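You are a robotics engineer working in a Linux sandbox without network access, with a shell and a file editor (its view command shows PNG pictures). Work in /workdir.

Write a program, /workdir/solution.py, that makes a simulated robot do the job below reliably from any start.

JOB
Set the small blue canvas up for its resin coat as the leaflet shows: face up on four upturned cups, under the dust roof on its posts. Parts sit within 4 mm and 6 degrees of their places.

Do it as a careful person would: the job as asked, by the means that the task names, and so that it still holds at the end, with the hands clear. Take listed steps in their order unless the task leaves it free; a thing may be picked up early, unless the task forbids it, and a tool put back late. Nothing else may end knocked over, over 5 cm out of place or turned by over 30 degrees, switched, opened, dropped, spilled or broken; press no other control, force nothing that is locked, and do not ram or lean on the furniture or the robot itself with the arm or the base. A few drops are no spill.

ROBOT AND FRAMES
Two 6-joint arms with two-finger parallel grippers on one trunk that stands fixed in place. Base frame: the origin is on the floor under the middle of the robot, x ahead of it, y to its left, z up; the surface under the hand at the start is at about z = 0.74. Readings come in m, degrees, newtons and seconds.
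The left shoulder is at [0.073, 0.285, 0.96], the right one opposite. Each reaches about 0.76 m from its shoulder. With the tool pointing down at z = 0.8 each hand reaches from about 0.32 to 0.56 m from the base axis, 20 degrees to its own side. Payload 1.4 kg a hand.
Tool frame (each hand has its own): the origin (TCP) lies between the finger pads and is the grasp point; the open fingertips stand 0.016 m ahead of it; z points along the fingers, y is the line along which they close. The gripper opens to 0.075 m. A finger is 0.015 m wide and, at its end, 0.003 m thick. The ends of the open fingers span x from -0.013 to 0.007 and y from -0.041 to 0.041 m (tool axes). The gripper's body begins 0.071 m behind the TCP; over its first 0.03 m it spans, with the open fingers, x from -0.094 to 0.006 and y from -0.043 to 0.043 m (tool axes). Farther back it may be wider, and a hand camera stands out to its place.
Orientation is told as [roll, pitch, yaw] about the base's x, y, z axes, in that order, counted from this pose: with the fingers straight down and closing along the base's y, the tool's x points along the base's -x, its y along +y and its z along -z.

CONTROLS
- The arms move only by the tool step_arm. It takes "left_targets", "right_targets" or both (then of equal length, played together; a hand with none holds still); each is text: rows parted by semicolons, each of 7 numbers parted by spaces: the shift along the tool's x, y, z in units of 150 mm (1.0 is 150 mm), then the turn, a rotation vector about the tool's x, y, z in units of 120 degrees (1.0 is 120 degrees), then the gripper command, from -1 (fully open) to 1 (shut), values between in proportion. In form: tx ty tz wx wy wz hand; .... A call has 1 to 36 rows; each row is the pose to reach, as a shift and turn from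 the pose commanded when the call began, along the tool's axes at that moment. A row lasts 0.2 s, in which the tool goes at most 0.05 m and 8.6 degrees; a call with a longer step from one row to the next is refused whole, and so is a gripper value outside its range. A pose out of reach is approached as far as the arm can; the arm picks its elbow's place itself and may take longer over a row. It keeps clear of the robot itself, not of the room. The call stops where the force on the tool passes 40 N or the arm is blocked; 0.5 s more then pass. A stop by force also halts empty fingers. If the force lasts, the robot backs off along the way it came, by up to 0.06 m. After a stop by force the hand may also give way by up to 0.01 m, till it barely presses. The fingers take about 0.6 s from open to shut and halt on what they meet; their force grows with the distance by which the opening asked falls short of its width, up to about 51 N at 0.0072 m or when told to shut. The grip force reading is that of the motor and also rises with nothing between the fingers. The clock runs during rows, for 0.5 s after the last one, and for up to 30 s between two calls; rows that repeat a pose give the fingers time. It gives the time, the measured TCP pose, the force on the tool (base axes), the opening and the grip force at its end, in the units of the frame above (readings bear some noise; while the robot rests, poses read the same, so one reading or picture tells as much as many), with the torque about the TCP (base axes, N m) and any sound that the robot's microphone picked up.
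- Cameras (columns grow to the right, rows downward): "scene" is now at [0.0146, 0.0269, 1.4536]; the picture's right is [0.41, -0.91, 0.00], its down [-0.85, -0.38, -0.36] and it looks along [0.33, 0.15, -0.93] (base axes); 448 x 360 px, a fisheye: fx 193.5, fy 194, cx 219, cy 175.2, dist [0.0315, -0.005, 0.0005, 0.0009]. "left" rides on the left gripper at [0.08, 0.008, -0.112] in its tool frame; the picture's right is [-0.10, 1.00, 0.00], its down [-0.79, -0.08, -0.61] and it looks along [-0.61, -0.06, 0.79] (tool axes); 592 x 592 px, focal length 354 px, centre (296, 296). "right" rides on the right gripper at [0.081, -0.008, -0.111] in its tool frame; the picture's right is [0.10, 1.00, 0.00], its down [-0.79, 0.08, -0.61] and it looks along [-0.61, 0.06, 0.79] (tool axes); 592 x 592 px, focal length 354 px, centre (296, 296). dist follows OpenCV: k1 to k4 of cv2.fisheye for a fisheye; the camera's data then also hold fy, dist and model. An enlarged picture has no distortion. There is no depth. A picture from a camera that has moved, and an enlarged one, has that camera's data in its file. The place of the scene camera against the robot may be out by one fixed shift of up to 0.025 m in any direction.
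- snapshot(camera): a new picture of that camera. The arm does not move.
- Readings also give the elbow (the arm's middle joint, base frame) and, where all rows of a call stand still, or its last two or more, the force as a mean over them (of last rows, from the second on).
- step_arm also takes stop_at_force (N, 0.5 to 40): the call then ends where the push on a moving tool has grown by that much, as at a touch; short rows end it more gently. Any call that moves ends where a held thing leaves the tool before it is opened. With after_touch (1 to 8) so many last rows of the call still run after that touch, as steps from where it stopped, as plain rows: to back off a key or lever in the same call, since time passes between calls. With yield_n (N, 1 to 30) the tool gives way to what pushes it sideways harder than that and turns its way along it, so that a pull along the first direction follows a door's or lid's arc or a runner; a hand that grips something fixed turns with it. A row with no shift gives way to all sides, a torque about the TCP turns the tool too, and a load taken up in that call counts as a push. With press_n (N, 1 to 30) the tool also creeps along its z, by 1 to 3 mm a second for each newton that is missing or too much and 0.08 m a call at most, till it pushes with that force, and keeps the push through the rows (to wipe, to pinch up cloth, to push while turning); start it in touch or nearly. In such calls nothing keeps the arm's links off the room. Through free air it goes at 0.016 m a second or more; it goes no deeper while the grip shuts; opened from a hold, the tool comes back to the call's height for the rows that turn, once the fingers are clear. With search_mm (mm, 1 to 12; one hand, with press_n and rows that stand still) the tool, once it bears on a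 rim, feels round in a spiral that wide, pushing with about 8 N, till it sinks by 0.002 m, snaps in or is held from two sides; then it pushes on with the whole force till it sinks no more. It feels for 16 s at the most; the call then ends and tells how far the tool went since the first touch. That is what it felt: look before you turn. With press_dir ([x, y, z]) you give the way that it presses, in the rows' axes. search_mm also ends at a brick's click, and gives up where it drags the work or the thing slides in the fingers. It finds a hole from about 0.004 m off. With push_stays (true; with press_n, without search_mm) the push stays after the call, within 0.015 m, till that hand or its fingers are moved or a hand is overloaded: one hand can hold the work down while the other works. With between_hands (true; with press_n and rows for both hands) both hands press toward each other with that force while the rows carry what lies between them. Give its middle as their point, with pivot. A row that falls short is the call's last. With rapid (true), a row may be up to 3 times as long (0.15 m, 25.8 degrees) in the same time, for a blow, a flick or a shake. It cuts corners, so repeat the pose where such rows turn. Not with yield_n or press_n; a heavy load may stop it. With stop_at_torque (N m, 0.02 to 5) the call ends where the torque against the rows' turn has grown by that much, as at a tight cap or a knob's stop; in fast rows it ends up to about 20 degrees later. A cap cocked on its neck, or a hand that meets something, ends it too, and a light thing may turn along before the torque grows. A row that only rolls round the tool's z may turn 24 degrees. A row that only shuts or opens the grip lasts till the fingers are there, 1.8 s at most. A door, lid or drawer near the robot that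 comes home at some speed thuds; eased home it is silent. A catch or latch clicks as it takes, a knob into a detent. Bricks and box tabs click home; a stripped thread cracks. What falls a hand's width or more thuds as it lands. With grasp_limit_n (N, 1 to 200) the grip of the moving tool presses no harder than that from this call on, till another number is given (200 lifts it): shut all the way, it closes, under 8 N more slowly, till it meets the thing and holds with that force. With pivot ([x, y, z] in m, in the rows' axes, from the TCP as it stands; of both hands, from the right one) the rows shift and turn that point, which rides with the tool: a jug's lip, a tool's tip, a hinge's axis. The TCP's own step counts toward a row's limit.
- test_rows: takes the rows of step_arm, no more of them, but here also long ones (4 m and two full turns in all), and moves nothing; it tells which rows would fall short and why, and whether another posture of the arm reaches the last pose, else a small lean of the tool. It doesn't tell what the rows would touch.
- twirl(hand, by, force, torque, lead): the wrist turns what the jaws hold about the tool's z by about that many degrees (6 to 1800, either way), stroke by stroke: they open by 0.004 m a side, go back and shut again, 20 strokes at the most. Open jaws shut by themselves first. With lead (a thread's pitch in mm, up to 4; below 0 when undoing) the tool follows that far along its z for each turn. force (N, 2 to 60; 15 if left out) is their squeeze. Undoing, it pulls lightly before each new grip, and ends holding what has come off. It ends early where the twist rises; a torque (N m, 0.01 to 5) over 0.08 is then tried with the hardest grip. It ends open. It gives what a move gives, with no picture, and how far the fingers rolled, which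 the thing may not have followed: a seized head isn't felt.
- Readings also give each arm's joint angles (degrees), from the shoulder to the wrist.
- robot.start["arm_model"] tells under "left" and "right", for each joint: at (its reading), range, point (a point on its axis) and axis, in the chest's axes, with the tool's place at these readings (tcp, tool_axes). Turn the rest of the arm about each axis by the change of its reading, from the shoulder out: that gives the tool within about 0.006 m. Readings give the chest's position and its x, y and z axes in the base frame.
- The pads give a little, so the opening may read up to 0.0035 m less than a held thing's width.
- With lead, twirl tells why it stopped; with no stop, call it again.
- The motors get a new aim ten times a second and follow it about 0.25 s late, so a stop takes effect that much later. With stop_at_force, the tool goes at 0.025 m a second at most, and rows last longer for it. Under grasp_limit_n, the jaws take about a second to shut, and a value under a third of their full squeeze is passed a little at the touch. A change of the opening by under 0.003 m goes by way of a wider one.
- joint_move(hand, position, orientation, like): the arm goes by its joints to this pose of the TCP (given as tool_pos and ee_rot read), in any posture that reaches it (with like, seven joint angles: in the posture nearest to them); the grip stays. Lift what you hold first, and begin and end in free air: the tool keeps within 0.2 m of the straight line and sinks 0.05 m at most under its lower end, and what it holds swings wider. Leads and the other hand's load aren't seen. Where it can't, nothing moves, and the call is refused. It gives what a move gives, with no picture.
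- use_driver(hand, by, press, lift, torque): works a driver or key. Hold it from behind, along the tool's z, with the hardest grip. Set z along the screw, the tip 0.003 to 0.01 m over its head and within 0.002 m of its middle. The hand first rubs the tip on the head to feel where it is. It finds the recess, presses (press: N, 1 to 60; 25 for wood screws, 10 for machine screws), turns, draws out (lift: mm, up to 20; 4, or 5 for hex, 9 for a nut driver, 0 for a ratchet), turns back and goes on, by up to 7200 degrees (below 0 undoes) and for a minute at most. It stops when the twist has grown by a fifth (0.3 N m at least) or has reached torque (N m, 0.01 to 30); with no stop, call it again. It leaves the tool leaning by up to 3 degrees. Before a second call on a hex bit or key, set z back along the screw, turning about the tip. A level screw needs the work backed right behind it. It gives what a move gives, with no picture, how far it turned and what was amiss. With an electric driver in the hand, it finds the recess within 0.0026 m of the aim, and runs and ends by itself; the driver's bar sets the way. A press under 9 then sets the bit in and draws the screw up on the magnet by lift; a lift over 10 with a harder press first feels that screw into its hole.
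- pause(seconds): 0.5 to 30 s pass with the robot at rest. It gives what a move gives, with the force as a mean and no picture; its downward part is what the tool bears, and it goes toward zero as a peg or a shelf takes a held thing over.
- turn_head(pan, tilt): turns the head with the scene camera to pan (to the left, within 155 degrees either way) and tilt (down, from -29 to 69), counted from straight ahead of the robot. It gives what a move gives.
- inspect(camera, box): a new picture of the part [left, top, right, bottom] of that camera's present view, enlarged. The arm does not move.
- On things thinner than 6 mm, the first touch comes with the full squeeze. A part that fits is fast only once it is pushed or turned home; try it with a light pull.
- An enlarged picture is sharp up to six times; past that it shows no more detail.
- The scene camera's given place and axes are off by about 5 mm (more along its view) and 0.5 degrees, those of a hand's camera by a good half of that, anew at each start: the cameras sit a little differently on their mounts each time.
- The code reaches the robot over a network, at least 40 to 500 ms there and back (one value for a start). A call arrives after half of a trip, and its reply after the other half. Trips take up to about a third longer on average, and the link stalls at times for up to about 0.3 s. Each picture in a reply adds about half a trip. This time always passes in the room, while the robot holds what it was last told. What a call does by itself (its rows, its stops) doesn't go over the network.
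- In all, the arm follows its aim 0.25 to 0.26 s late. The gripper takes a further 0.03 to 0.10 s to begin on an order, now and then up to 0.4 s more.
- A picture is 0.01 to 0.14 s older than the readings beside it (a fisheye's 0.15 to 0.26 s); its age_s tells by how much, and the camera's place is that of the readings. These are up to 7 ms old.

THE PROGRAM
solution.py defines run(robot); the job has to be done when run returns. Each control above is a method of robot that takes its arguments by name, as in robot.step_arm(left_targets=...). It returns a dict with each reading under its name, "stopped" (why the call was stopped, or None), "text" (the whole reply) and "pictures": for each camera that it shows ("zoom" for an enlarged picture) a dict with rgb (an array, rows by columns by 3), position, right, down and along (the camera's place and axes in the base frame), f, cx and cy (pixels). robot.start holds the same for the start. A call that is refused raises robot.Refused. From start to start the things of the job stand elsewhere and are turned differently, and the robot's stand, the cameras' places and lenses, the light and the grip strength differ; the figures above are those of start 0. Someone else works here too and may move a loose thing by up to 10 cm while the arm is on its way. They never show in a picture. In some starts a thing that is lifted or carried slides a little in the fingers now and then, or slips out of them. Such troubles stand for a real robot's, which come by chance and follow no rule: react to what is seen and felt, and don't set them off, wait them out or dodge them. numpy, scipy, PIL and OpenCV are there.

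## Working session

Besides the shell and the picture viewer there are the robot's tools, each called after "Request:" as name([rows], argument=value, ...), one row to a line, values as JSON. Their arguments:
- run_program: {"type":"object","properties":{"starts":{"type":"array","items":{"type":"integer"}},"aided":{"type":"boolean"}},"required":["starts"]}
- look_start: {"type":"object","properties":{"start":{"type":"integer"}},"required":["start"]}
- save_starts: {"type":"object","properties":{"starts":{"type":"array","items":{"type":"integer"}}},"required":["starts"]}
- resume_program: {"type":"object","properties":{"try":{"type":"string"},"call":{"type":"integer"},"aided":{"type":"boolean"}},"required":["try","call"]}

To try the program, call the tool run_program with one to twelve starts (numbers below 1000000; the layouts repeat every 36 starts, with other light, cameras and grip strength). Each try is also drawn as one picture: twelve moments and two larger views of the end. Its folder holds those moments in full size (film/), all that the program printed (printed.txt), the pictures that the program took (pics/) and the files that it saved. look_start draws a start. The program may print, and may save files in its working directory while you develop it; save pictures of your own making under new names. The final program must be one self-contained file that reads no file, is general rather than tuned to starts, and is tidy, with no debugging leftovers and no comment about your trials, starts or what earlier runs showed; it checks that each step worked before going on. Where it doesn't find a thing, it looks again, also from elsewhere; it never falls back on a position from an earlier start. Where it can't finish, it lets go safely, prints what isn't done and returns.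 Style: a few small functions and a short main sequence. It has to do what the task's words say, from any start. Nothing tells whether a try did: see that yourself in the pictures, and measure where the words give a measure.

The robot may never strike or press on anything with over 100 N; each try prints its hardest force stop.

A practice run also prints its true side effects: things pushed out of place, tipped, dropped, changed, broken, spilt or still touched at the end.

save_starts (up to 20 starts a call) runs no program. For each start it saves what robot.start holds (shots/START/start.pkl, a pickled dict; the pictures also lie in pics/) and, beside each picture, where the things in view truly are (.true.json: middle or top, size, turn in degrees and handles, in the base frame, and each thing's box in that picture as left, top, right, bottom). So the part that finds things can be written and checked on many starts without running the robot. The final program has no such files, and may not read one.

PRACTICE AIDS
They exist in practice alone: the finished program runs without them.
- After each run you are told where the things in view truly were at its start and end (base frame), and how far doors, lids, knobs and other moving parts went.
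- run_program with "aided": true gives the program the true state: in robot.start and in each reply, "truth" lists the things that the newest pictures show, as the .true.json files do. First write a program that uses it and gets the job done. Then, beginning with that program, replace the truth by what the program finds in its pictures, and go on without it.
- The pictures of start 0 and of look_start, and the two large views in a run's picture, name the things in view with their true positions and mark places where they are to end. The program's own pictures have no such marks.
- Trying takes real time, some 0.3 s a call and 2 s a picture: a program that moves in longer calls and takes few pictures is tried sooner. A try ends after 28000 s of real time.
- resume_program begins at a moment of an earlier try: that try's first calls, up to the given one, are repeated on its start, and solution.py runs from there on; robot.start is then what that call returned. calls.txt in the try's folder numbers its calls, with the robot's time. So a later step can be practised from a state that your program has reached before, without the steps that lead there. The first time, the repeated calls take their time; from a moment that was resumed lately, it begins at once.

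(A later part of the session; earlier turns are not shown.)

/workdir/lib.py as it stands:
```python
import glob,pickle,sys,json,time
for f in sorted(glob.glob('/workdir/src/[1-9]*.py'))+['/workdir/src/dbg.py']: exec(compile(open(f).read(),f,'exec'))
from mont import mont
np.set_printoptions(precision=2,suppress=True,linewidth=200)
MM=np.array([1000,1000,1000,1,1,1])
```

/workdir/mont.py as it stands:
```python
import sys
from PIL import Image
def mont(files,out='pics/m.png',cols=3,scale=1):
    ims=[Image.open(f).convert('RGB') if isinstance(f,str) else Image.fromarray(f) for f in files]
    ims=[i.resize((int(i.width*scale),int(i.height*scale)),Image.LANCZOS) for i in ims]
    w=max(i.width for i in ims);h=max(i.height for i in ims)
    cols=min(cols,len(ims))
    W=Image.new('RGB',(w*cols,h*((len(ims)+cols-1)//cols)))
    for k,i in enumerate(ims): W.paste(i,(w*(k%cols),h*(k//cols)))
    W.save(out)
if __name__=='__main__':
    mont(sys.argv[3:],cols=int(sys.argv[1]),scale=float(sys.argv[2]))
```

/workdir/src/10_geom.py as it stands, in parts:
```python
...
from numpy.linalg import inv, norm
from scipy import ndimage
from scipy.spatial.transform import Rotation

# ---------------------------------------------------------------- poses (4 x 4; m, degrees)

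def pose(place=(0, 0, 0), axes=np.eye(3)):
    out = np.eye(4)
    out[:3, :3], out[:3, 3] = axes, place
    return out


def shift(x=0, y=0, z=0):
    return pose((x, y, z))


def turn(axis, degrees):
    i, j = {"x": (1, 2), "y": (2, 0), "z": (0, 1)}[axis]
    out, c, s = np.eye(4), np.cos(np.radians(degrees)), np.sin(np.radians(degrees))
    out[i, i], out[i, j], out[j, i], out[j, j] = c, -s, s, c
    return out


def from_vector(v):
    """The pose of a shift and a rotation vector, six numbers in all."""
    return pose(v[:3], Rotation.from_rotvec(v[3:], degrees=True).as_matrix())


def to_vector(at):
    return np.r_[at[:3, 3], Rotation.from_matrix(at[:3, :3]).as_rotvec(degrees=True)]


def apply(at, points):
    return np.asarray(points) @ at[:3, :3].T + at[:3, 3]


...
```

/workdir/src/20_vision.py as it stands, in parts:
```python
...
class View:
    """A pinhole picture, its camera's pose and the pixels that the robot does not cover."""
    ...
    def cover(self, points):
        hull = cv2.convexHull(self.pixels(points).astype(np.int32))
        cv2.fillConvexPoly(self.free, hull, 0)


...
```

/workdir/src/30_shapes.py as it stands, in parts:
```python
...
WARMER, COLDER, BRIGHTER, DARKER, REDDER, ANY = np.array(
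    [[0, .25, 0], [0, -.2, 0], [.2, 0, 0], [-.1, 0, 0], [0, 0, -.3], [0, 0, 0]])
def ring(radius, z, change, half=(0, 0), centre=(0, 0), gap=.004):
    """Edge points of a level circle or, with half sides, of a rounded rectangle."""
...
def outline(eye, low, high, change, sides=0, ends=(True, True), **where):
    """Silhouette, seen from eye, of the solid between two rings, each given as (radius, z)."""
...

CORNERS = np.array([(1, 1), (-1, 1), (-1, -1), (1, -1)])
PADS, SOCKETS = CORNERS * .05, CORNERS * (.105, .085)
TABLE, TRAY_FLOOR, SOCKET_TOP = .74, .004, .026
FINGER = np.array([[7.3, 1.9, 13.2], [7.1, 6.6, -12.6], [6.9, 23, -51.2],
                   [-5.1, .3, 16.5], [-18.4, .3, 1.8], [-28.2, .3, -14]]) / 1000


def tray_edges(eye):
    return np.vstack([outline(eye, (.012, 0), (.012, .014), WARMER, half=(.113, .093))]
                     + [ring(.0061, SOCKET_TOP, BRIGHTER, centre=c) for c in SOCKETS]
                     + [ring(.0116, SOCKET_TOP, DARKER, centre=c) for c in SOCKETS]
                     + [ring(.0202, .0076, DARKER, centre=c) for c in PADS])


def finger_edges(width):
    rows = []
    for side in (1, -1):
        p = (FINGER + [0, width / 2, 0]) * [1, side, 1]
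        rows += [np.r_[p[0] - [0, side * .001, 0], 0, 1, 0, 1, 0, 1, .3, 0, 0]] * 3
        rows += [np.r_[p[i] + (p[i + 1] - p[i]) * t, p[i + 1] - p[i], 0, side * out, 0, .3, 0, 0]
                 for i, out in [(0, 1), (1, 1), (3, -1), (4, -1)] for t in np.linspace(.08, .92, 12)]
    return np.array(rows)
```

View /workdir/pics/m.png

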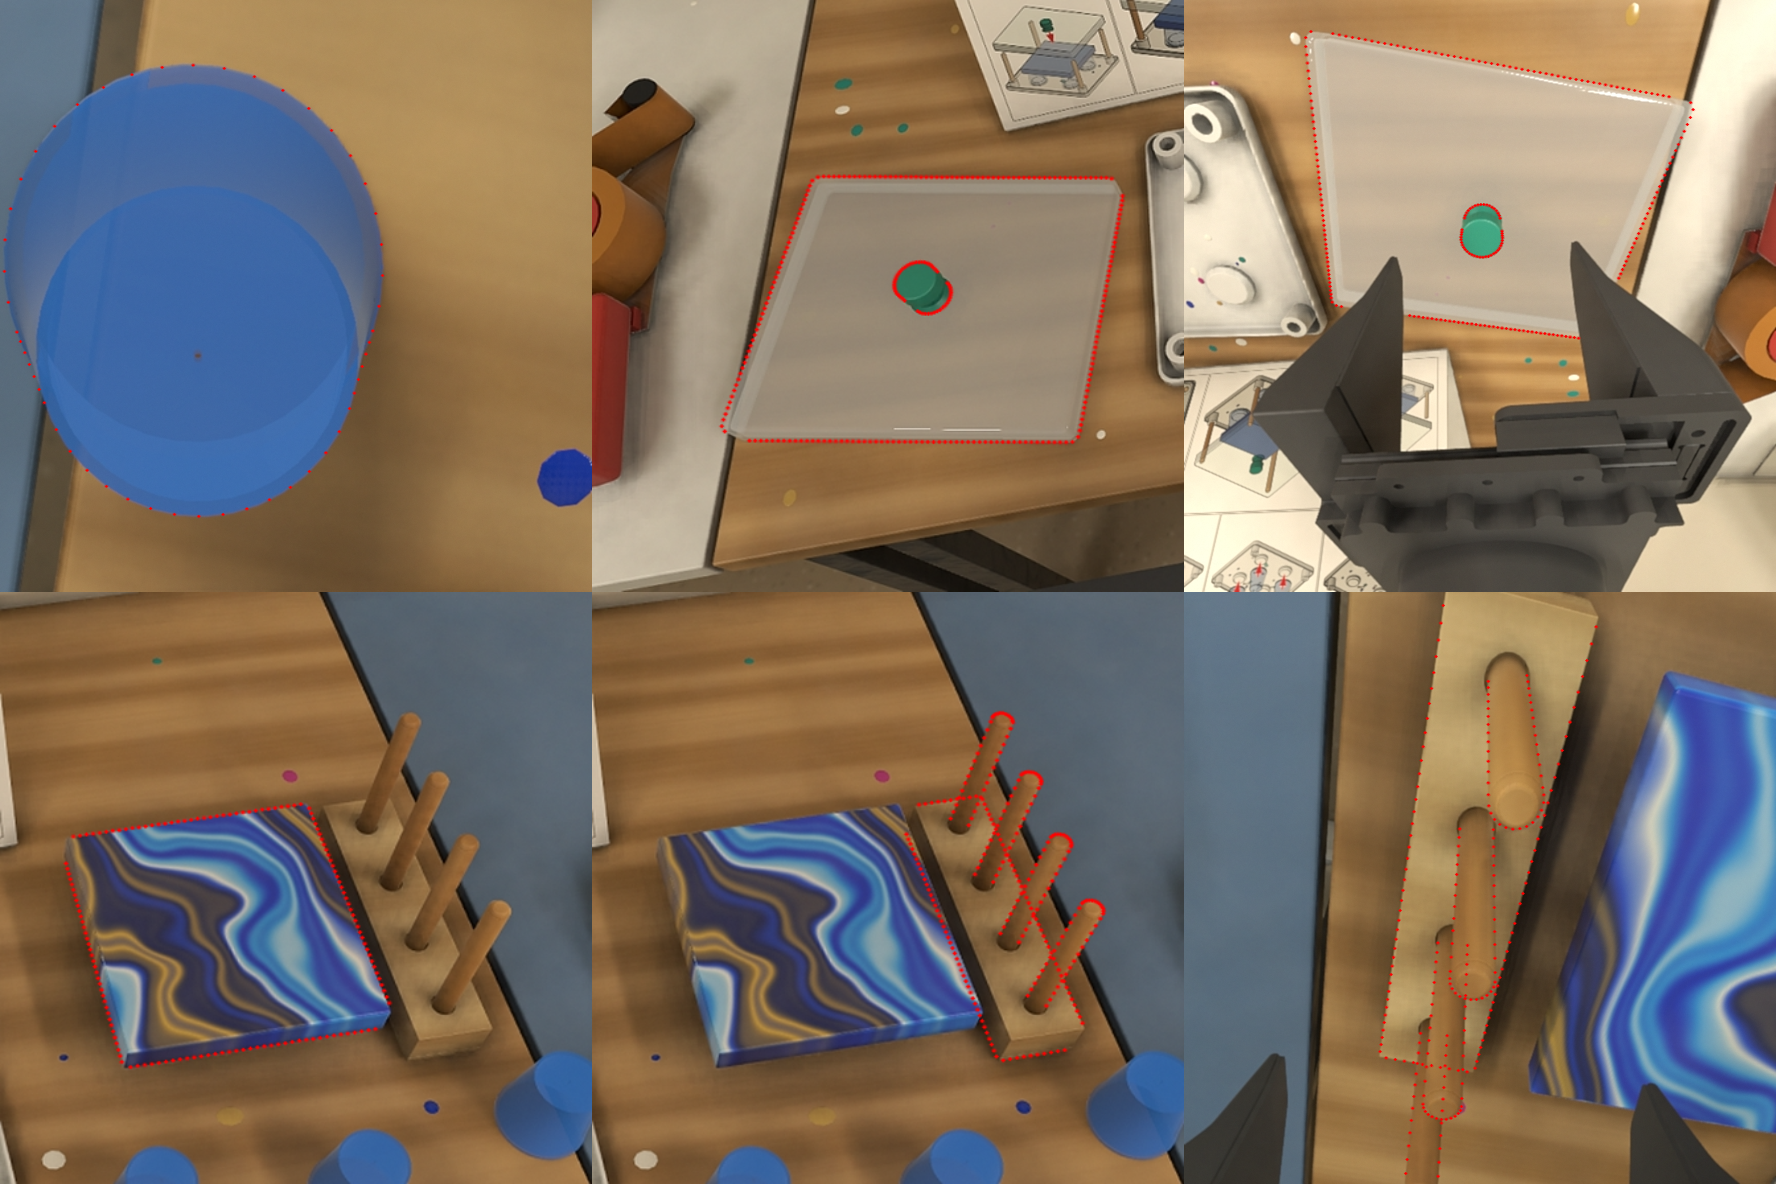

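```bash
cd /workdir; python3 - <<'E'
import re
s=open('src/10_geom.py').read()
old=s[s.index('def turn'):s.index('def from_vector')]
s=s.replace(old,'''def turn(axis, degrees):
    i, j = {"x": (1, 2), "y": (2, 0), "z": (0, 1)}[axis]
    c, s = np.cos(np.radians(degrees)), np.sin(np.radians(degrees))
    out = np.tile(np.eye(4), np.shape(degrees) + (1, 1))
    out[..., i, i], out[..., i, j], out[..., j, i], out[..., j, j] = c, -s, s, c
    return out


''')
s=s.replace('''    return np.asarray(points) @ at[:3, :3].T + at[:3, 3]
''','''    """Points moved by a pose, or a list of points moved by each of many poses."""
    place = at[:3, 3] if at.ndim == 2 else at[..., None, :3, 3]
    return np.asarray(points) @ np.swapaxes(at[..., :3, :3], -1, -2) + place
''')
s=s.replace('from scipy import ndimage\n','from scipy import ndimage\nfrom scipy.optimize import least_squares\n')
s=s.replace('''# ---------------------------------------------------------------- poses''','''
class Trouble(Exception):
    """A step did not work as meant."""


# ---------------------------------------------------------------- poses''')
open('src/10_geom.py','w').write(s)
s=open('src/30_shapes.py').read()
s=s[:s.index('\nCORNERS')]
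s+='''
CORNERS = np.array([(1, 1), (-1, 1), (-1, -1), (1, -1)])
PADS, SOCKETS = CORNERS * .05, CORNERS * (.105, .085)
SLOTS = [(0, y) for y in (-.066, -.022, .022, .066)]
TABLE, FLOOR, SOCKET_TOP, BLOCK_TOP = .74, .004, .026, .035
CUP_HEIGHT, CANVAS_HALF, CANVAS_THICK, POST_LENGTH, SKIRT = .045, .075, .018, .12, .014
LEAFLET_FACE = shift(y=-.094) @ turn("x", 62)
FINGER = np.array([[7.3, 1.9, 13.2], [7.1, 6.6, -12.6], [6.9, 23, -51.2],
                   [-5.1, .3, 16.5], [-18.4, .3, 1.8], [-28.2, .3, -14]]) / 1000


def tray_edges(eye):
    return np.vstack([outline(eye, (.012, 0), (.012, .014), WARMER, half=(.113, .093))]
                     + [ring(.0061, SOCKET_TOP, BRIGHTER, centre=c) for c in SOCKETS]
                     + [ring(.0116, SOCKET_TOP, DARKER, centre=c) for c in SOCKETS]
                     + [ring(.0202, .0076, DARKER, centre=c) for c in PADS])


def cup_edges(eye):
    return outline(eye, (.0255, 0), (.0189, CUP_HEIGHT), WARMER, sides=6, gap=.003)


def canvas_edges(eye):
    return outline(eye, (.002, .0005), (.002, .0175), WARMER, half=(.073, .073), gap=.003)


def post_edges(eye, start=.002):
    return outline(eye, (.0059, start), (.0059, .118), ANY, sides=24, ends=(start < .01, True))


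def holder_edges(eye):
    return ring(.001, .026, ANY, half=(.021, .085))


def full_holder_edges(eye):
    return np.vstack([holder_edges(eye)] + [
        outline(eye, (.0059, .026), (.0059, .122), ANY, sides=16, ends=(False, True), centre=c) for c in SLOTS])


def knob_edges(eye):
    return outline(eye, (.014, .04), (.014, .051), REDDER, sides=3, ends=(False, True), gap=.002)


def roof_edges(eye):
    return np.vstack([outline(eye, (.006, 0), (.006, .017), WARMER, half=(.113, .093)), knob_edges(eye)])


def leaflet_edges(_):
    edges = ring(.001, 0, DARKER * 1.5, half=(.209, .147), centre=(0, .148), gap=.008)
    axes = LEAFLET_FACE[:3, :3].T
    return np.c_[apply(LEAFLET_FACE, edges[:, :3]), edges[:, 3:6] @ axes, edges[:, 6:9] @ axes, edges[:, 9:]]


def finger_edges(width):
    rows = []
    for side in (1, -1):
        p = (FINGER + [0, width / 2, 0]) * [1, side, 1]
        rows += [np.r_[p[0] - [0, side * .001, 0], 0, 1, 0, 1, 0, 1, .3, 0, 0]] * 3
        rows += [np.r_[p[i] + (p[i + 1] - p[i]) * t, p[i + 1] - p[i], 0, side * out, 0, .3, 0, 0]
                 for i, out in [(0, 1), (1, 1), (3, -1), (4, -1)] for t in np.linspace(.08, .92, 12)]
    return np.array(rows)


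def solid(half_x, half_y, low, high, rounding=0, at=np.eye(4)):
    """An upright box with rounded corners: its middle's pose, half sizes and corner radius."""
    return at @ shift(z=(low + high) / 2), np.array([half_x, half_y, (high - low) / 2]), rounding


def rod(radius, low, high, centre=(0, 0)):
    return solid(radius, radius, low, high, radius, shift(*centre))


def distance(points, solids):
    """Each point's distance from the nearest solid, negative inside."""
    flat, least = np.reshape(points, (-1, 3)), 1.
    for at, half, rounding in solids:
        x, y, z = (abs(apply(inv(at), flat)) - half + [rounding, rounding, 0]).T
        side = np.hypot(np.maximum(x, 0), np.maximum(y, 0)) + np.minimum(np.maximum(x, y), 0) - rounding
        least = np.minimum(least, np.hypot(np.maximum(side, 0), np.maximum(z, 0))
                           + np.minimum(np.maximum(side, z), 0))
    return np.broadcast_to(least, len(flat)).reshape(np.shape(points)[:-1])


# name: edges, solids, turn that leaves it looking the same, range of its colour's warmth
KINDS = {
    "tray": (tray_edges, [solid(.125, .105, 0, .014, .012)] + [rod(.012, 0, SOCKET_TOP, c) for c in SOCKETS],
             180, (-.3, .6)),
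    "cup": (cup_edges, [rod(.0255, 0, .015), rod(.0235, .015, .03), rod(.021, .03, CUP_HEIGHT)], 0, (-2, -.1)),
    "canvas": (canvas_edges, [solid(CANVAS_HALF, CANVAS_HALF, 0, CANVAS_THICK)], 90, (-3, .5)),
    "block": (None, [solid(.05, .05, 0, BLOCK_TOP)], 90, None),
    "holder": (holder_edges, [solid(.022, .086, 0, .026)], 180, (.35, 1.2)),
    "post": (post_edges, [rod(.006, 0, POST_LENGTH)], 0, (.5, 1.3)),
    "roof": (roof_edges, [solid(.119, .099, 0, .017), rod(.014, .017, .052)], 180, (-.3, .65)),
    "leaflet": (leaflet_edges, [solid(.21, .149, -.06, 0, at=LEAFLET_FACE @ shift(y=.149)),
                                solid(.2, .085, 0, .03)], 360, (-.3, .6)),
}


class Part:
    """A thing on the table, with its pose as last seen."""

    def __init__(self, name, at=None):
        self.name, self.at = name, at
        self.edges, self.body, self.period, self.warmth = KINDS[name]

    def solids(self, at=None):
        return [((self.at if at is None else at) @ own, half, rounding) for own, half, rounding in self.body]

    def corners(self, at=None):
        signs = np.array(list(itertools.product((1, -1), repeat=3)))
        return np.vstack([apply(own, signs * half) for own, half, _ in self.solids(at)])

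    def unhidden(self, at, others):
        """Its shape at that pose, less the edge points that other parts hide."""
        solids = [s for other in others if other is not self for s in other.solids()]

        def shape(eye):
            edges = self.edges(eye)
            rays = eye - edges[:, :3]
            steps = np.arange(.004, .12, .004)[:, None, None] * rays / norm(rays, axis=1)[:, None]
            return edges[distance(apply(at, edges[:, :3] + steps), solids).min(0) > .001]
        return shape

'''
open('src/30_shapes.py','w').write(s)
E
cat >> src/20_vision.py <<'E'

def edge_maps(view, change, warmth, blur):
    """For 16 directions: where an edge of that kind, with that warmth inside it, is near."""
    maps = []
    for angle in np.arange(16) * np.pi / 8:
        outer, inner = (cv2.warpAffine(view.tone, np.array([[1, 0, -d * np.cos(angle)], [0, 1, -d * np.sin(angle)]]),
                                       view.free.shape[::-1], borderMode=cv2.BORDER_REPLICATE) for d in (1.5, -1.5))
        step = outer - inner
        strength = step @ change / (change @ change) if any(change) else norm(step, axis=2) / .15
        maps.append(strength * (warmth[0] < inner[..., 1]) * (inner[..., 1] < warmth[1]) * view.free)
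    maps = np.float32(np.clip(maps, 0, 1) * (maps > .9 * np.max(maps, 0)))
    return np.array([cv2.blur(cv2.dilate(m, np.ones((blur, blur))), (3, 3)) for m in maps])


def candidates(view, shape, warmth, places, turns, count):
    """The likeliest poses of a shape among a grid of places and a list of turns."""
    maps, best, best_turn = {}, np.zeros(places.shape[:2]), np.zeros(places.shape[:2], int)
    for (k, turned), strip in itertools.product(enumerate(turns), np.array_split(range(len(places)), 4)):
        edges = shape(apply(inv(turned), view.at[:3, 3] - places[strip].mean((0, 1))))
        edges = edges[np.linspace(0, len(edges) - 1, 56).astype(int)]
        points = places[strip][:, :, None] + apply(turned, edges[:, :3])
        pixels = view.pixels(points)
        along, out = (view.pixels(points + .001 * edges[:, i:i + 3] @ turned[:3, :3].T) - pixels for i in (3, 6))
        flip = np.sign(along[..., 1] * out[..., 0] - along[..., 0] * out[..., 1])
        sector = np.rint(np.arctan2(-along[..., 0] * flip, along[..., 1] * flip) * 8 / np.pi).astype(int) % 16
        u, v = np.moveaxis(np.clip(pixels + .5, 0, np.array(view.free.shape[::-1]) - 1).astype(int), -1, 0)
        score = 0
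        for i, change in enumerate(edges[:, 9:]):
            if tuple(change) not in maps:
                maps[tuple(change)] = edge_maps(view, change, warmth, 7)
            score = score + maps[tuple(change)][sector[..., i], v[..., i], u[..., i]]
        best_turn[strip] = np.where(score > best[strip], k, best_turn[strip])
        best[strip] = np.maximum(score, best[strip])
    poses = []
    for _ in range(count):
        i, j = np.unravel_index(best.argmax(), best.shape)
        poses.append(pose(places[i, j]) @ turns[best_turn[i, j]])
        best[norm(places - places[i, j], axis=2) < .03] = 0
    return poses

E
cat > src/40_kin.py <<'E'

# ---------------------------------------------------------------- the arms' geometry

SIDES = {"left": 1, "right": -1}
DOWN = turn("y", 180)
LIMITS = np.array([[-140, -84, 24, -84, -80, -114], [140, 114, 171, 84, 80, 114]])
FULL_OPEN = .075
PINCH = shift(-.003, 0, .008)  # the middle of the pads' ends, in the tool's frame
# Balls (x, y, z, radius in mm) that stand for one shut finger and for the rest of the hand.
FINGER_BALLS = np.array([[-1, 1, 9, 7], [-9, 2, -8, 12], [-4, 8, -33, 12], [-27, 5, -32, 12], [-7, 14, -60, 15],
                         [-35, 12, -60, 15], [-62, 5, -62, 12], [-88, 2, -66, 10]]) / 1000
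HAND_BALLS = np.array([[x, y, -85, 16] for x in (-10, -44, -80) for y in (-30, 0, 30)]
                      + [[-44, 0, z, 33] for z in (-115, -145, -170)]
                      + [[-85, 0, -112, 18], [87, 0, -121, 24], [52, 0, -120, 12], [20, 0, -120, 12]]) / 1000


def links(side, q):
    """Poses of the shoulder, elbow, two wrist links and tool for (many sets of) joint angles."""
    q = np.moveaxis(q, -1, 0)
    shoulder = shift(.06, .3 * SIDES[side], .96) @ turn("z", q[0]) @ shift(.02) @ turn("y", q[1])
    elbow = shoulder @ shift(z=.264) @ turn("y", q[2] - 90)
    upper_wrist = elbow @ shift(.245, 0, .06) @ turn("y", q[3] - 90)
    wrist = upper_wrist @ shift(z=-.074) @ turn("x", q[4])
    return shoulder, elbow, upper_wrist, wrist, wrist @ turn("z", q[5]) @ shift(-.044, 0, -.1663) @ DOWN


def joint_angles(side, tool):
    """Joint angles for (many) tool poses; beyond reach the elbow's falls under its limit."""
    x, y, z = np.moveaxis((tool @ [.044, 0, .1663, -1])[..., :3] * -1 - [.06, .3 * SIDES[side], .96], -1, 0)
    swing = np.arctan2(y, x)
    m = turn("z", -np.degrees(swing)) @ tool @ DOWN
    pitch = np.arctan2(m[..., 0, 2], m[..., 2, 2])
    out, up = np.hypot(x, y) - .02 + .074 * np.sin(pitch), z + .074 * np.cos(pitch)
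    span, a, b = np.hypot(out, up), .264, np.hypot(.245, .06)
    lift = np.arctan2(out, up) - np.arccos(np.clip((a * a + span ** 2 - b * b) / (2 * a * span), -1, 1))
    bend = (np.arccos(np.clip((span ** 2 - a * a - b * b) / (2 * a * b), -1, 1)) + np.arctan2(.06, .245)
            - 5 * np.maximum(span - a - b, 0))
    return np.degrees(np.stack([swing, lift, bend, pitch + np.pi - lift - bend,
                                -np.arcsin(np.clip(m[..., 1, 2], -1, 1)),
                                np.arctan2(m[..., 1, 0], m[..., 1, 1])], -1))


def arm_balls(frames, opening):
    """Centres and radii of the balls that stand for an arm."""
    shoulder, elbow, upper_wrist, _, tool = frames
    finger = FINGER_BALLS + [0, opening / 2, 0, 0]
    sets = [(tool, np.vstack([finger, finger * [1, -1, 1, 1], HAND_BALLS])),
            (upper_wrist, np.array([[0, 0, 0, .042], [.065, 0, -.074, .036], [.05, 0, -.03, .03]])),
            (elbow, np.array([[0, 0, 0, .05]] + [[x, 0, .06, .035] for x in (.06, .11, .16, .2)])),
            (shoulder, np.array([[0, 0, z, .036] for z in (.1, .15, .2)]))]
    return (np.concatenate([apply(at, balls[:, :3]) for at, balls in sets], -2),
            np.concatenate([balls[:, 3] for _, balls in sets]))


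def line(start, end, count):
    """That many poses on the straight way from start to end, the end included."""
    move = to_vector(inv(start) @ end)
    return np.array([start @ from_vector(move * (i + 1) / count) for i in range(count)])

E
cat > src/50_arm.py <<'E'

# ---------------------------------------------------------------- moving an arm

# A fading shake of the joints' aims, about as wide as their friction, lets them settle.
SHAKE = np.array([.55, 1.8, -1.8, 1.3, .95, .95])
ROOM = [solid(1, 1.5, 0, TABLE, at=shift(1.1)), solid(.155, .42, .86, .895), rod(.06, 0, 1.6)]


def camera_pose(picture):
    u, _, v = np.linalg.svd(np.array([picture["right"], picture["down"], picture["along"]]).T)
    return pose(picture["position"], u @ v)


class Arm:
    """One arm. Its poses are true ones, in the frame in which the head camera maps the table."""

    def __init__(self, bench, side):
        self.bench, self.side = bench, side
        self.error = np.zeros(10)  # joint offsets, shoulder sag, shift of the map
        self.sightings = []
        self.aim = None  # the joint angles last ordered
        self.aim_sure = False
        self.opening = FULL_OPEN
        self.held = self.hold = None  # the part in the fingers and its pose in the tool's frame
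        self.mount = inv(self.reading()) @ camera_pose(bench.now["pictures"][side])
        self.lens = bench.now["pictures"][side]
        self.rest = np.array([75 * SIDES[side], -2, 100, 74, 0, 0])

    def reading(self):
        axes = Rotation.from_euler("xyz", self.bench.now[self.side + "_ee_rot"], degrees=True).as_matrix()
        return pose(self.bench.now[self.side + "_tool_pos"], axes) @ DOWN

    def width(self):
        return self.bench.now[self.side + "_grip_width"]

    def joints(self):
        return joint_angles(self.side, self.reading())

    def offsets(self, q, error=None):
        error = self.error if error is None else error
        return error[:6] + np.sin(np.radians(q)) * [0, 1.5 + error[6], 0, 0, 0, 0]

    def frames(self, q, error=None):
        base = pose((self.error if error is None else error)[7:])
        return [base @ at for at in links(self.side, q + self.offsets(q, error))]

    def tool(self):
        return self.frames(self.joints())[-1]

    def solve(self, tool):
        true = joint_angles(self.side, pose(-self.error[7:]) @ tool)
        return true - self.offsets(true - self.offsets(true))

    def learn(self, true_tool):
        """Refits the arm's errors to this and all earlier sightings of where the tool truly was."""
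        self.sightings.append((self.joints(), true_tool))
        usual = np.array([-25 * SIDES[self.side], 25, 90, 60, 0, 0])

        def misfit(error):
            gaps = [to_vector(inv(at) @ self.frames(q, error)[-1]) / ([.0017] * 3 + [.3] * 3)
                    for q, at in self.sightings]
            drift = to_vector(inv(links(self.side, usual)[-1]) @ self.frames(usual, error)[-1])
            return np.concatenate(gaps + [drift / ([.02] * 3 + [4] * 3),
                                          error / [1.5, 2.5, 4, 4, 3, 5, .7, .015, .015, .004]])
        self.error = least_squares(misfit, self.error, x_scale=[1] * 7 + [.005] * 3, loss="soft_l1", f_scale=2).x

    def slack(self, q):
        """Degrees left to the nearest joint limit."""
        true = q + self.offsets(q)
        return np.minimum(np.minimum(q, true) - LIMITS[0], LIMITS[1] - np.maximum(q, true)).min(-1)

    def clearance(self, q, solids, opening):
        centres, radii = arm_balls(self.frames(q), opening)
        return (distance(centres, solids) - radii).min(-1)

    def obstacles(self, *but):
        other = self.bench.arms["left" if self.side == "right" else "right"]
        centres, radii = arm_balls(other.frames(other.joints()), FULL_OPEN)
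        low, high = (centres - radii[:, None]).min(0), (centres + radii[:, None]).max(0)
        return (ROOM + [(pose((low + high) / 2), (high - low) / 2, 0)]
                + [s for part in self.bench.parts if part not in (self.held, *but) for s in part.solids()])

    def play(self, path, openings=None, **options):
        """Sends a list of joint angles as rows of tool poses."""
        openings = np.broadcast_to(self.opening if openings is None else openings, len(path))
        for first in range(0, len(path), 36):
            back = inv(links(self.side, self.aim)[-1])
            chunk = slice(first, first + 36)
            rows = [np.r_[to_vector(back @ at) / ([.15] * 3 + [120] * 3), np.clip(1 - 2 * gap / FULL_OPEN, -1, 1)]
                    for at, gap in zip(links(self.side, np.array(path[chunk]))[-1], openings[chunk])]
            text = "; ".join(" ".join(f"{value:.6f}" for value in row) for row in rows)
            reply = self.bench.call("step_arm", **{self.side + "_targets": text}, **options)
            self.aim, self.opening = path[chunk][-1], openings[chunk][-1]
            if self.held:
                self.held.at = self.tool() @ self.hold
            if reply["stopped"]:
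                self.aim, self.aim_sure = self.joints(), False
                raise Trouble(f"the {self.side} arm stopped: {reply['stopped']}")

    def jump(self, q):
        """Goes by the robot's own joint move, after which the aim is known exactly."""
        at = links(self.side, q)[-1]
        angles = Rotation.from_matrix((at @ DOWN)[:3, :3]).as_euler("xyz", degrees=True)
        reply = self.bench.call("joint_move", hand=self.side, position=at[:3, 3].tolist(),
                                orientation=angles.tolist())
        self.aim_sure = not reply["stopped"]
        self.aim = q if self.aim_sure else self.joints()

    def glide(self, target, pace=.008, settle=14, opening=None):
        """Moves the tool straight to a pose, or through poses, by pace a row, and lets it settle."""
        poses = target
        if np.ndim(target) == 2:
            start = self.frames(self.aim)[-1]
            move = to_vector(inv(start) @ target)
            poses = line(start, target, int(max(norm(move[:3]) / pace, norm(move[3:]) / 3)) + 1)
        path = self.solve(poses)
        if self.slack(path[-1]) < -3.5:
            raise Trouble(f"the {self.side} arm cannot reach there")
        fade = np.r_[np.full(len(path), .8), np.linspace(1, 0, settle)] * bool(settle)
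        path = np.vstack([path] + [path[-1]] * settle)
        if opening is not None:
            opening = np.pad(np.broadcast_to(opening, len(poses)), (0, settle), "edge")
        self.play(path + np.outer(fade * (-1) ** np.arange(len(path)), SHAKE), opening)

    def route(self, goal):
        """A bowed way in joint space that keeps the arm and its load clear of everything."""
        t = np.linspace(0, 1, 25)[:, None]
        straight, bows = self.aim + (goal - self.aim) * t, np.sin(np.pi * t * [1, 2, 3])
        solids, rng = self.obstacles(), np.random.default_rng(0)
        if self.held:
            load = apply(self.hold, self.held.shell())

        def costs(paths):
            frames = self.frames(paths)
            centres, radii = arm_balls(frames, self.width())
            room = (distance(centres, solids) - radii).min(-1)
            tipping = 0
            if self.held:
                room = np.minimum(room, distance(apply(frames[-1], load), solids).min(-1))
                tipping = (1 - (frames[-1] @ self.hold)[..., 2, 2]).mean(-1)
            way = np.pad(np.cumsum(norm(np.diff(frames[-1][..., :3, 3], axis=-2), axis=-1), -1), ((0, 0), (1, 0)))
            wanted = np.minimum(.03, np.minimum(room[:, :1] + .4 * way, room[:, -1:] + .4 * (way[:, -1:] - way)))
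            short = np.maximum(wanted - room, 0)
            over = np.maximum(min(0, self.slack(straight).min()) - self.slack(paths), 0)
            return (way[:, -1] + norm(np.diff(paths, axis=-2), axis=-1).sum(-1) / 400 + 3 * tipping
                    + 30 * short.max(-1) + 60 * short.mean(-1) + .2 * over.max(-1)), short.max(-1)

        best, spread = np.zeros((3, 6)), np.outer([1, .5, .35], [6, 16, 16, 16, 6, 6])
        for attempt in range(30):
            tries = np.concatenate([[best], best + rng.standard_normal((50, 3, 6)) * spread * rng.random((50, 1, 1))])
            cost, short = costs(straight + bows @ tries)
            best, spread = tries[cost.argmin()], spread * .93
            if attempt >= 5 and short[cost.argmin()] < .004:
                break
        if short[cost.argmin()] > .022:
            raise Trouble(f"the {self.side} arm finds no clear way")
        return straight + bows @ best

    def travel(self, goal, opening=None):
        """Goes through free air to these joint angles, starting and ending gently."""
        if not self.aim_sure:
            self.jump(self.joints())
        path = self.route(goal)
        tools = links(self.side, path)[-1]
        moves = np.array([to_vector(step) for step in inv(tools[:-1]) @ tools[1:]])
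        effort = np.r_[0, np.cumsum(np.max([norm(moves[:, :3], axis=1) / .04, norm(moves[:, 3:], axis=1) / 7.5,
                                            abs(np.diff(path, axis=0)).max(1) / 10], 0) + 1e-6)]
        count = int(effort[-1]) + 4
        speed = np.minimum(np.minimum(np.arange(count), np.arange(count)[::-1]) + 1, 4)
        marks = np.cumsum(speed) / speed.sum() * effort[-1]
        self.play(np.array([np.interp(marks, effort, joint) for joint in path.T]).T, opening)

    def park(self):
        if abs(self.aim - self.rest).max() > 3:
            self.travel(self.rest)

    def grip(self, opening, force=200, rows=4):
        self.play([self.aim] * rows, opening, grasp_limit_n=force)

    def look(self, points=None):
        """A picture from the hand, enlarged to these points if any, with the hand itself masked."""
        tool = self.tool()
        if points is None:
            picture = self.bench.call("snapshot", camera=self.side)["pictures"][self.side]
        else:
            pixels = View(self.lens, tool @ self.mount).pixels(points)
            picture = self.bench.zoom(self.side, pixels, self.lens["rgb"].shape, 170)
        view = View(picture, tool @ self.mount)
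        for block, side in itertools.product(HAND_MASK, (1, -1)):
            view.cover(apply(tool, (np.array(block) / 1000 + [0, self.width() / 2, 0]) * [1, side, 1]))
        return view

E
python3 - <<'E'
s=open('/workdir/src/40_kin.py').read()
s=s.replace('''

def links''','''
# Convex pieces (mm) that cover half of the shut hand in its own camera's picture.
HAND_MASK = [[(9, -1, 15), (9, 4, 15), (-5, -1, 18), (-19, -1, 3), (-29, -1, -14), (9, 9, -13), (9, -1, -13)],
             [(9, 9, -12), (9, -1, -12), (-29, -1, -12), (-55, -1, -60), (9, -1, -70), (9, 26, -50), (9, 32, -70)],
             [(8, -45, -63), (8, 32, -63), (-20, 45, -100), (-20, 30, -140), (-20, -45, -140)]]


def links''',1).replace('/ 1000\n\n# Convex','/ 1000\n# Convex')
open('/workdir/src/40_kin.py','w').write(s)
s=open('/workdir/src/30_shapes.py').read()
s=s.replace('''    def unhidden''','''    def shell(self):
        """Points spread over its body, in its own frame."""
        points = []
        for own, half, rounding in self.body:
            grid = np.array(list(itertools.product(*[np.linspace(-h, h, int(h / .012) + 2) for h in half])))
            if rounding == half[0]:
                grid[:, :2] /= np.maximum(norm(grid[:, :2], axis=1, keepdims=True) / rounding, 1)
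            points.append(apply(own, grid[(grid[:, 2] < half[2]) | (half[2] > .02)]))
        return np.vstack(points)

    def unhidden''')
open('/workdir/src/30_shapes.py','w').write(s)
E
cat > src/60_bench.py <<'E'

# ---------------------------------------------------------------- the table as the head camera sees it

ON_TABLE = [.006, .006, .0003, .05, .05, 3]
GRID = np.stack(np.meshgrid(np.arange(.17, .8, .008), np.arange(-.8, .56, .008), 0), -1)[:, :, 0]


class Bench:
    """The robot, its latest readings and a map of the parts."""

    def __init__(self, robot):
        self.robot, self.now, self.parts = robot, robot.start, []
        self.arms = {side: Arm(self, side) for side in SIDES}
        self.fisheye = self.head = None

    def call(self, control, **arguments):
        try:
            reply = getattr(self.robot, control)(**arguments)
        except self.robot.Refused as refusal:
            raise Trouble(f"{control} was refused: {refusal}") from None
        if "left_tool_pos" in reply:
            self.now = reply
        return reply

    def all(self, name):
        return [part for part in self.parts if part.name == name]

    def the(self, name):
        return self.all(name)[0]

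    def zoom(self, camera, pixels, size, least):
        size = np.array(size[1::-1])
        low, high = np.clip(pixels.min(0), 0, size), np.clip(pixels.max(0), 0, size)
        half = np.minimum(np.maximum((high - low) * .55 + 3, least / 2), size / 2)
        middle = np.clip((low + high) / 2, half, size - half)
        box = np.r_[middle - half, middle + half].astype(int).tolist()
        return self.call("inspect", camera=camera, box=box)["pictures"]["zoom"]

    def face(self, pan, tilt):
        self.call("turn_head", pan=pan, tilt=tilt)
        self.call("pause", seconds=1)
        self.fisheye = self.call("snapshot", camera="scene")["pictures"]["scene"]
        self.head = camera_pose(self.fisheye)

    def picture(self, points):
        lens, local = self.fisheye, apply(inv(self.head), points)
        radius = norm(local[:, :2], axis=1, keepdims=True)
        angle = np.arctan2(radius, local[:, 2:])
        bent = angle * (1 + sum(k * angle ** (2 * i + 2) for i, k in enumerate(lens["dist"])))
        pixels = [lens["cx"], lens["cy"]] + local[:, :2] / radius * bent * [lens["f"], lens["fy"]]
        return self.zoom("scene", pixels, lens["rgb"].shape, 60)

    def view(self, picture):
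        view = View(picture, self.head)
        for arm in self.arms.values():
            centres, radii = arm_balls(arm.frames(arm.joints()), arm.width())
            rim = ring(1, 0, ANY, gap=.3)[:, :3] @ self.head[:3, :3].T
            for centre, radius in zip(centres, radii):
                view.cover(centre + rim * (1.15 * radius + .003))
        return view

    def look(self, points):
        """An enlarged picture of these points from the head, with the arms masked."""
        return self.view(self.picture(points))

    def overview(self):
        """The whole table with the arms out of the way, joined from enlarged pictures."""
        for arm in self.arms.values():
            arm.park()
        whole = {"rgb": np.zeros((560, 1240, 3), np.uint8), "f": 540, "cx": 620, "cy": 280}
        for y in (-.62, .38, .05, -.28):
            tile = self.picture([(x, y + d, TABLE) for x in (.2, .8) for d in (-.2, .2)])
            scale = whole["f"] / tile["f"]
            place = [whole[c] - .5 - scale * (tile[c] - .5) for c in ("cx", "cy")]
            cv2.warpAffine(np.ascontiguousarray(tile["rgb"], np.uint8), np.c_[np.eye(2) * scale, place], (1240, 560),
                           whole["rgb"], borderMode=cv2.BORDER_TRANSPARENT)
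        return self.view(whole)

E
cat > build.sh <<'E'
#!/bin/bash
# build.sh [extra files appended]
cd /workdir; cat src/[1-9]*.py "$@" > solution.py; python3 -m py_compile solution.py
E
chmod +x build.sh; cat > /tmp/t.py <<'E'
def run(robot):
    import pickle
    b=Bench(robot)
    for arm in b.arms.values():
        arm.travel(arm.rest)
    b.face(-10,58)
    v=b.overview()
    pickle.dump((v.__dict__,b.now,b.fisheye),open('ov.pkl','wb'))
E
./build.sh /tmp/t.py
```

```text
(no output)
```

Request:
run_program(starts=[6,16], aided=true)

```text
start 6: the program ran to its end; ended at 13 s after 11 calls; force stops 0; side effects: none; picture: runs/010_start6/film.png
truly, at the start (base frame, m): drip tray middle [0.507, -0.016, 0.753], turned 90.0 degrees; riser cup middle [0.343, -0.385, 0.762], turned 150.0 degrees; riser cup middle [0.356, -0.273, 0.762], turned -87.0 degrees; riser cup middle [0.335, -0.151, 0.762], turned -80.0 degrees; small blue canvas middle [0.556, -0.245, 0.784], turned -90.0 degrees; roof post middle [0.47, -0.367, 0.804], turned -95.0 degrees; roof post middle [0.514, -0.372, 0.804], turned -95.0 degrees; roof post middle [0.558, -0.376, 0.804], turned -95.0 degrees; roof post middle [0.601, -0.38, 0.804], turned -95.0 degrees; dust roof middle [0.478, 0.296, 0.766], turned -82.0 degrees; yellow t-shirt middle [0.493, -0.631, 0.766], its own corners (two of the hem, then the upper outer ends) [[0.511, -0.639, 0.741], [0.477, -0.581, 0.741], [0.455, -0.544, 0.745], [0.559, -0.704, 0.741]], the middle of its top edge [0.492, -0.516, 0.741], 24% lying open; post holder middle [0.536, -0.374, 0.753], turned -95.0 degrees
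truly, at the end (base frame, m): drip tray middle [0.507, -0.016, 0.753], turned 90.0 degrees; riser cup middle [0.343, -0.385, 0.762], turned 150.0 degrees; riser cup middle [0.356, -0.273, 0.762], turned -87.0 degrees; riser cup middle [0.688, -0.302, 0.762], turned 52.0 degrees; riser cup middle [0.335, -0.151, 0.762], turned -80.0 degrees; small blue canvas middle [0.556, -0.245, 0.784], turned -90.0 degrees; roof post middle [0.47, -0.367, 0.804], turned -95.0 degrees; roof post middle [0.514, -0.372, 0.804], turned -95.0 degrees; roof post middle [0.558, -0.376, 0.804], turned -95.0 degrees; roof post middle [0.601, -0.38, 0.804], turned -95.0 degrees; dust roof middle [0.478, 0.296, 0.766], turned -82.0 degrees; yellow t-shirt middle [0.493, -0.631, 0.766], its own corners (two of the hem, then the upper outer ends) [[0.511, -0.639, 0.741], [0.477, -0.581, 0.741], [0.455, -0.544, 0.745], [0.559, -0.704, 0.741]], the middle of its top edge [0.492, -0.516, 0.741], 24% lying open; brown carton back bottom flap middle [0.372, 0.815, 0.751], turned to 0.0 degrees (shut 90.0, open 0.0)
truly, parts that move: brown carton back bottom flap turns from 90 (shut) to 0 (open) degrees: 0 at the start, 0 to 0 on the way, 0 at the end; brown carton right bottom flap turns from 90 (shut) to 0 (open) degrees: -0 at the start, -0 to -0 on the way, -0 at the end

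start 16: the program ran to its end; ended at 14 s after 11 calls; force stops 0; side effects: none; picture: runs/010_start16/film.png
truly, at the start (base frame, m): drip tray middle [0.492, -0.29, 0.753], turned -92.0 degrees; riser cup middle [0.329, -0.199, 0.762], turned 176.0 degrees; riser cup middle [0.363, -0.479, 0.762], turned 98.0 degrees; riser cup middle [0.36, -0.638, 0.762], turned -93.0 degrees; riser cup middle [0.332, -0.323, 0.762], turned 100.0 degrees; small blue canvas middle [0.526, -0.54, 0.784], turned -101.0 degrees; roof post middle [0.433, -0.681, 0.804], turned -86.0 degrees; roof post middle [0.476, -0.678, 0.804], turned -86.0 degrees; roof post middle [0.52, -0.675, 0.804], turned -86.0 degrees; roof post middle [0.564, -0.671, 0.804], turned -86.0 degrees; dust roof middle [0.464, -0.014, 0.766], turned 168.0 degrees; red tape gun middle [0.495, 0.239, 0.769], turned 10.0 degrees; canvas block middle [0.526, -0.54, 0.757], turned -101.0 degrees
truly, at the end (base frame, m): drip tray middle [0.492, -0.29, 0.753], turned -92.0 degrees; riser cup middle [0.329, -0.199, 0.762], turned 176.0 degrees; riser cup middle [0.363, -0.479, 0.762], turned 98.0 degrees; riser cup middle [0.36, -0.638, 0.762], turned -93.0 degrees; riser cup middle [0.332, -0.323, 0.762], turned 100.0 degrees; small blue canvas middle [0.526, -0.54, 0.784], turned -101.0 degrees; roof post middle [0.433, -0.681, 0.804], turned -86.0 degrees; roof post middle [0.476, -0.678, 0.804], turned -86.0 degrees; roof post middle [0.52, -0.675, 0.804], turned -86.0 degrees; roof post middle [0.564, -0.671, 0.804], turned -86.0 degrees; dust roof middle [0.464, -0.014, 0.766], turned 168.0 degrees; brown carton back bottom flap middle [0.372, 0.515, 0.751], turned to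 0.0 degrees (shut 90.0, open 0.0); brown carton front bottom flap middle [0.372, 0.665, 0.742], turned to 0.0 degrees (shut 90.0, open 0.0); brown carton left bottom flap middle [0.376, 0.7, 0.748], turned to 0.0 degrees (shut 90.0, open 0.0); brown carton back wall middle [0.461, 0.515, 0.751], turned to 178.0 degrees (shut 90.0, open 0.0)
truly, parts that move: brown carton back bottom flap turns from 90 (shut) to 0 (open) degrees: 0 at the start, 0 to 0 on the way, 0 at the end; brown carton front bottom flap turns from 90 (shut) to 0 (open) degrees: 0 at the start, 0 to 0 on the way, 0 at the end; brown carton left bottom flap turns from 90 (shut) to 0 (open) degrees: 0 at the start, 0 to 0 on the way, 0 at the end; brown carton back wall turns from 90 (shut) to 0 (open) degrees: 178 at the start, 178 to 178 on the way, 178 at the end; brown carton right bottom flap turns from 90 (shut) to 0 (open) degrees: -0 at the start, -0 to -0 on the way, -0 at the end
```

```bash
cd /workdir; python3 -c "
from lib import *
o=[pickle.load(open(f,'rb'))[0] for f in sorted(glob.glob('runs/010*/ov.pkl'))]
mont([(v['rgb']*(.5+.5*v['free'][...,None])).astype(np.uint8) for v in o],cols=1)"
```

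```text
(no output)
```

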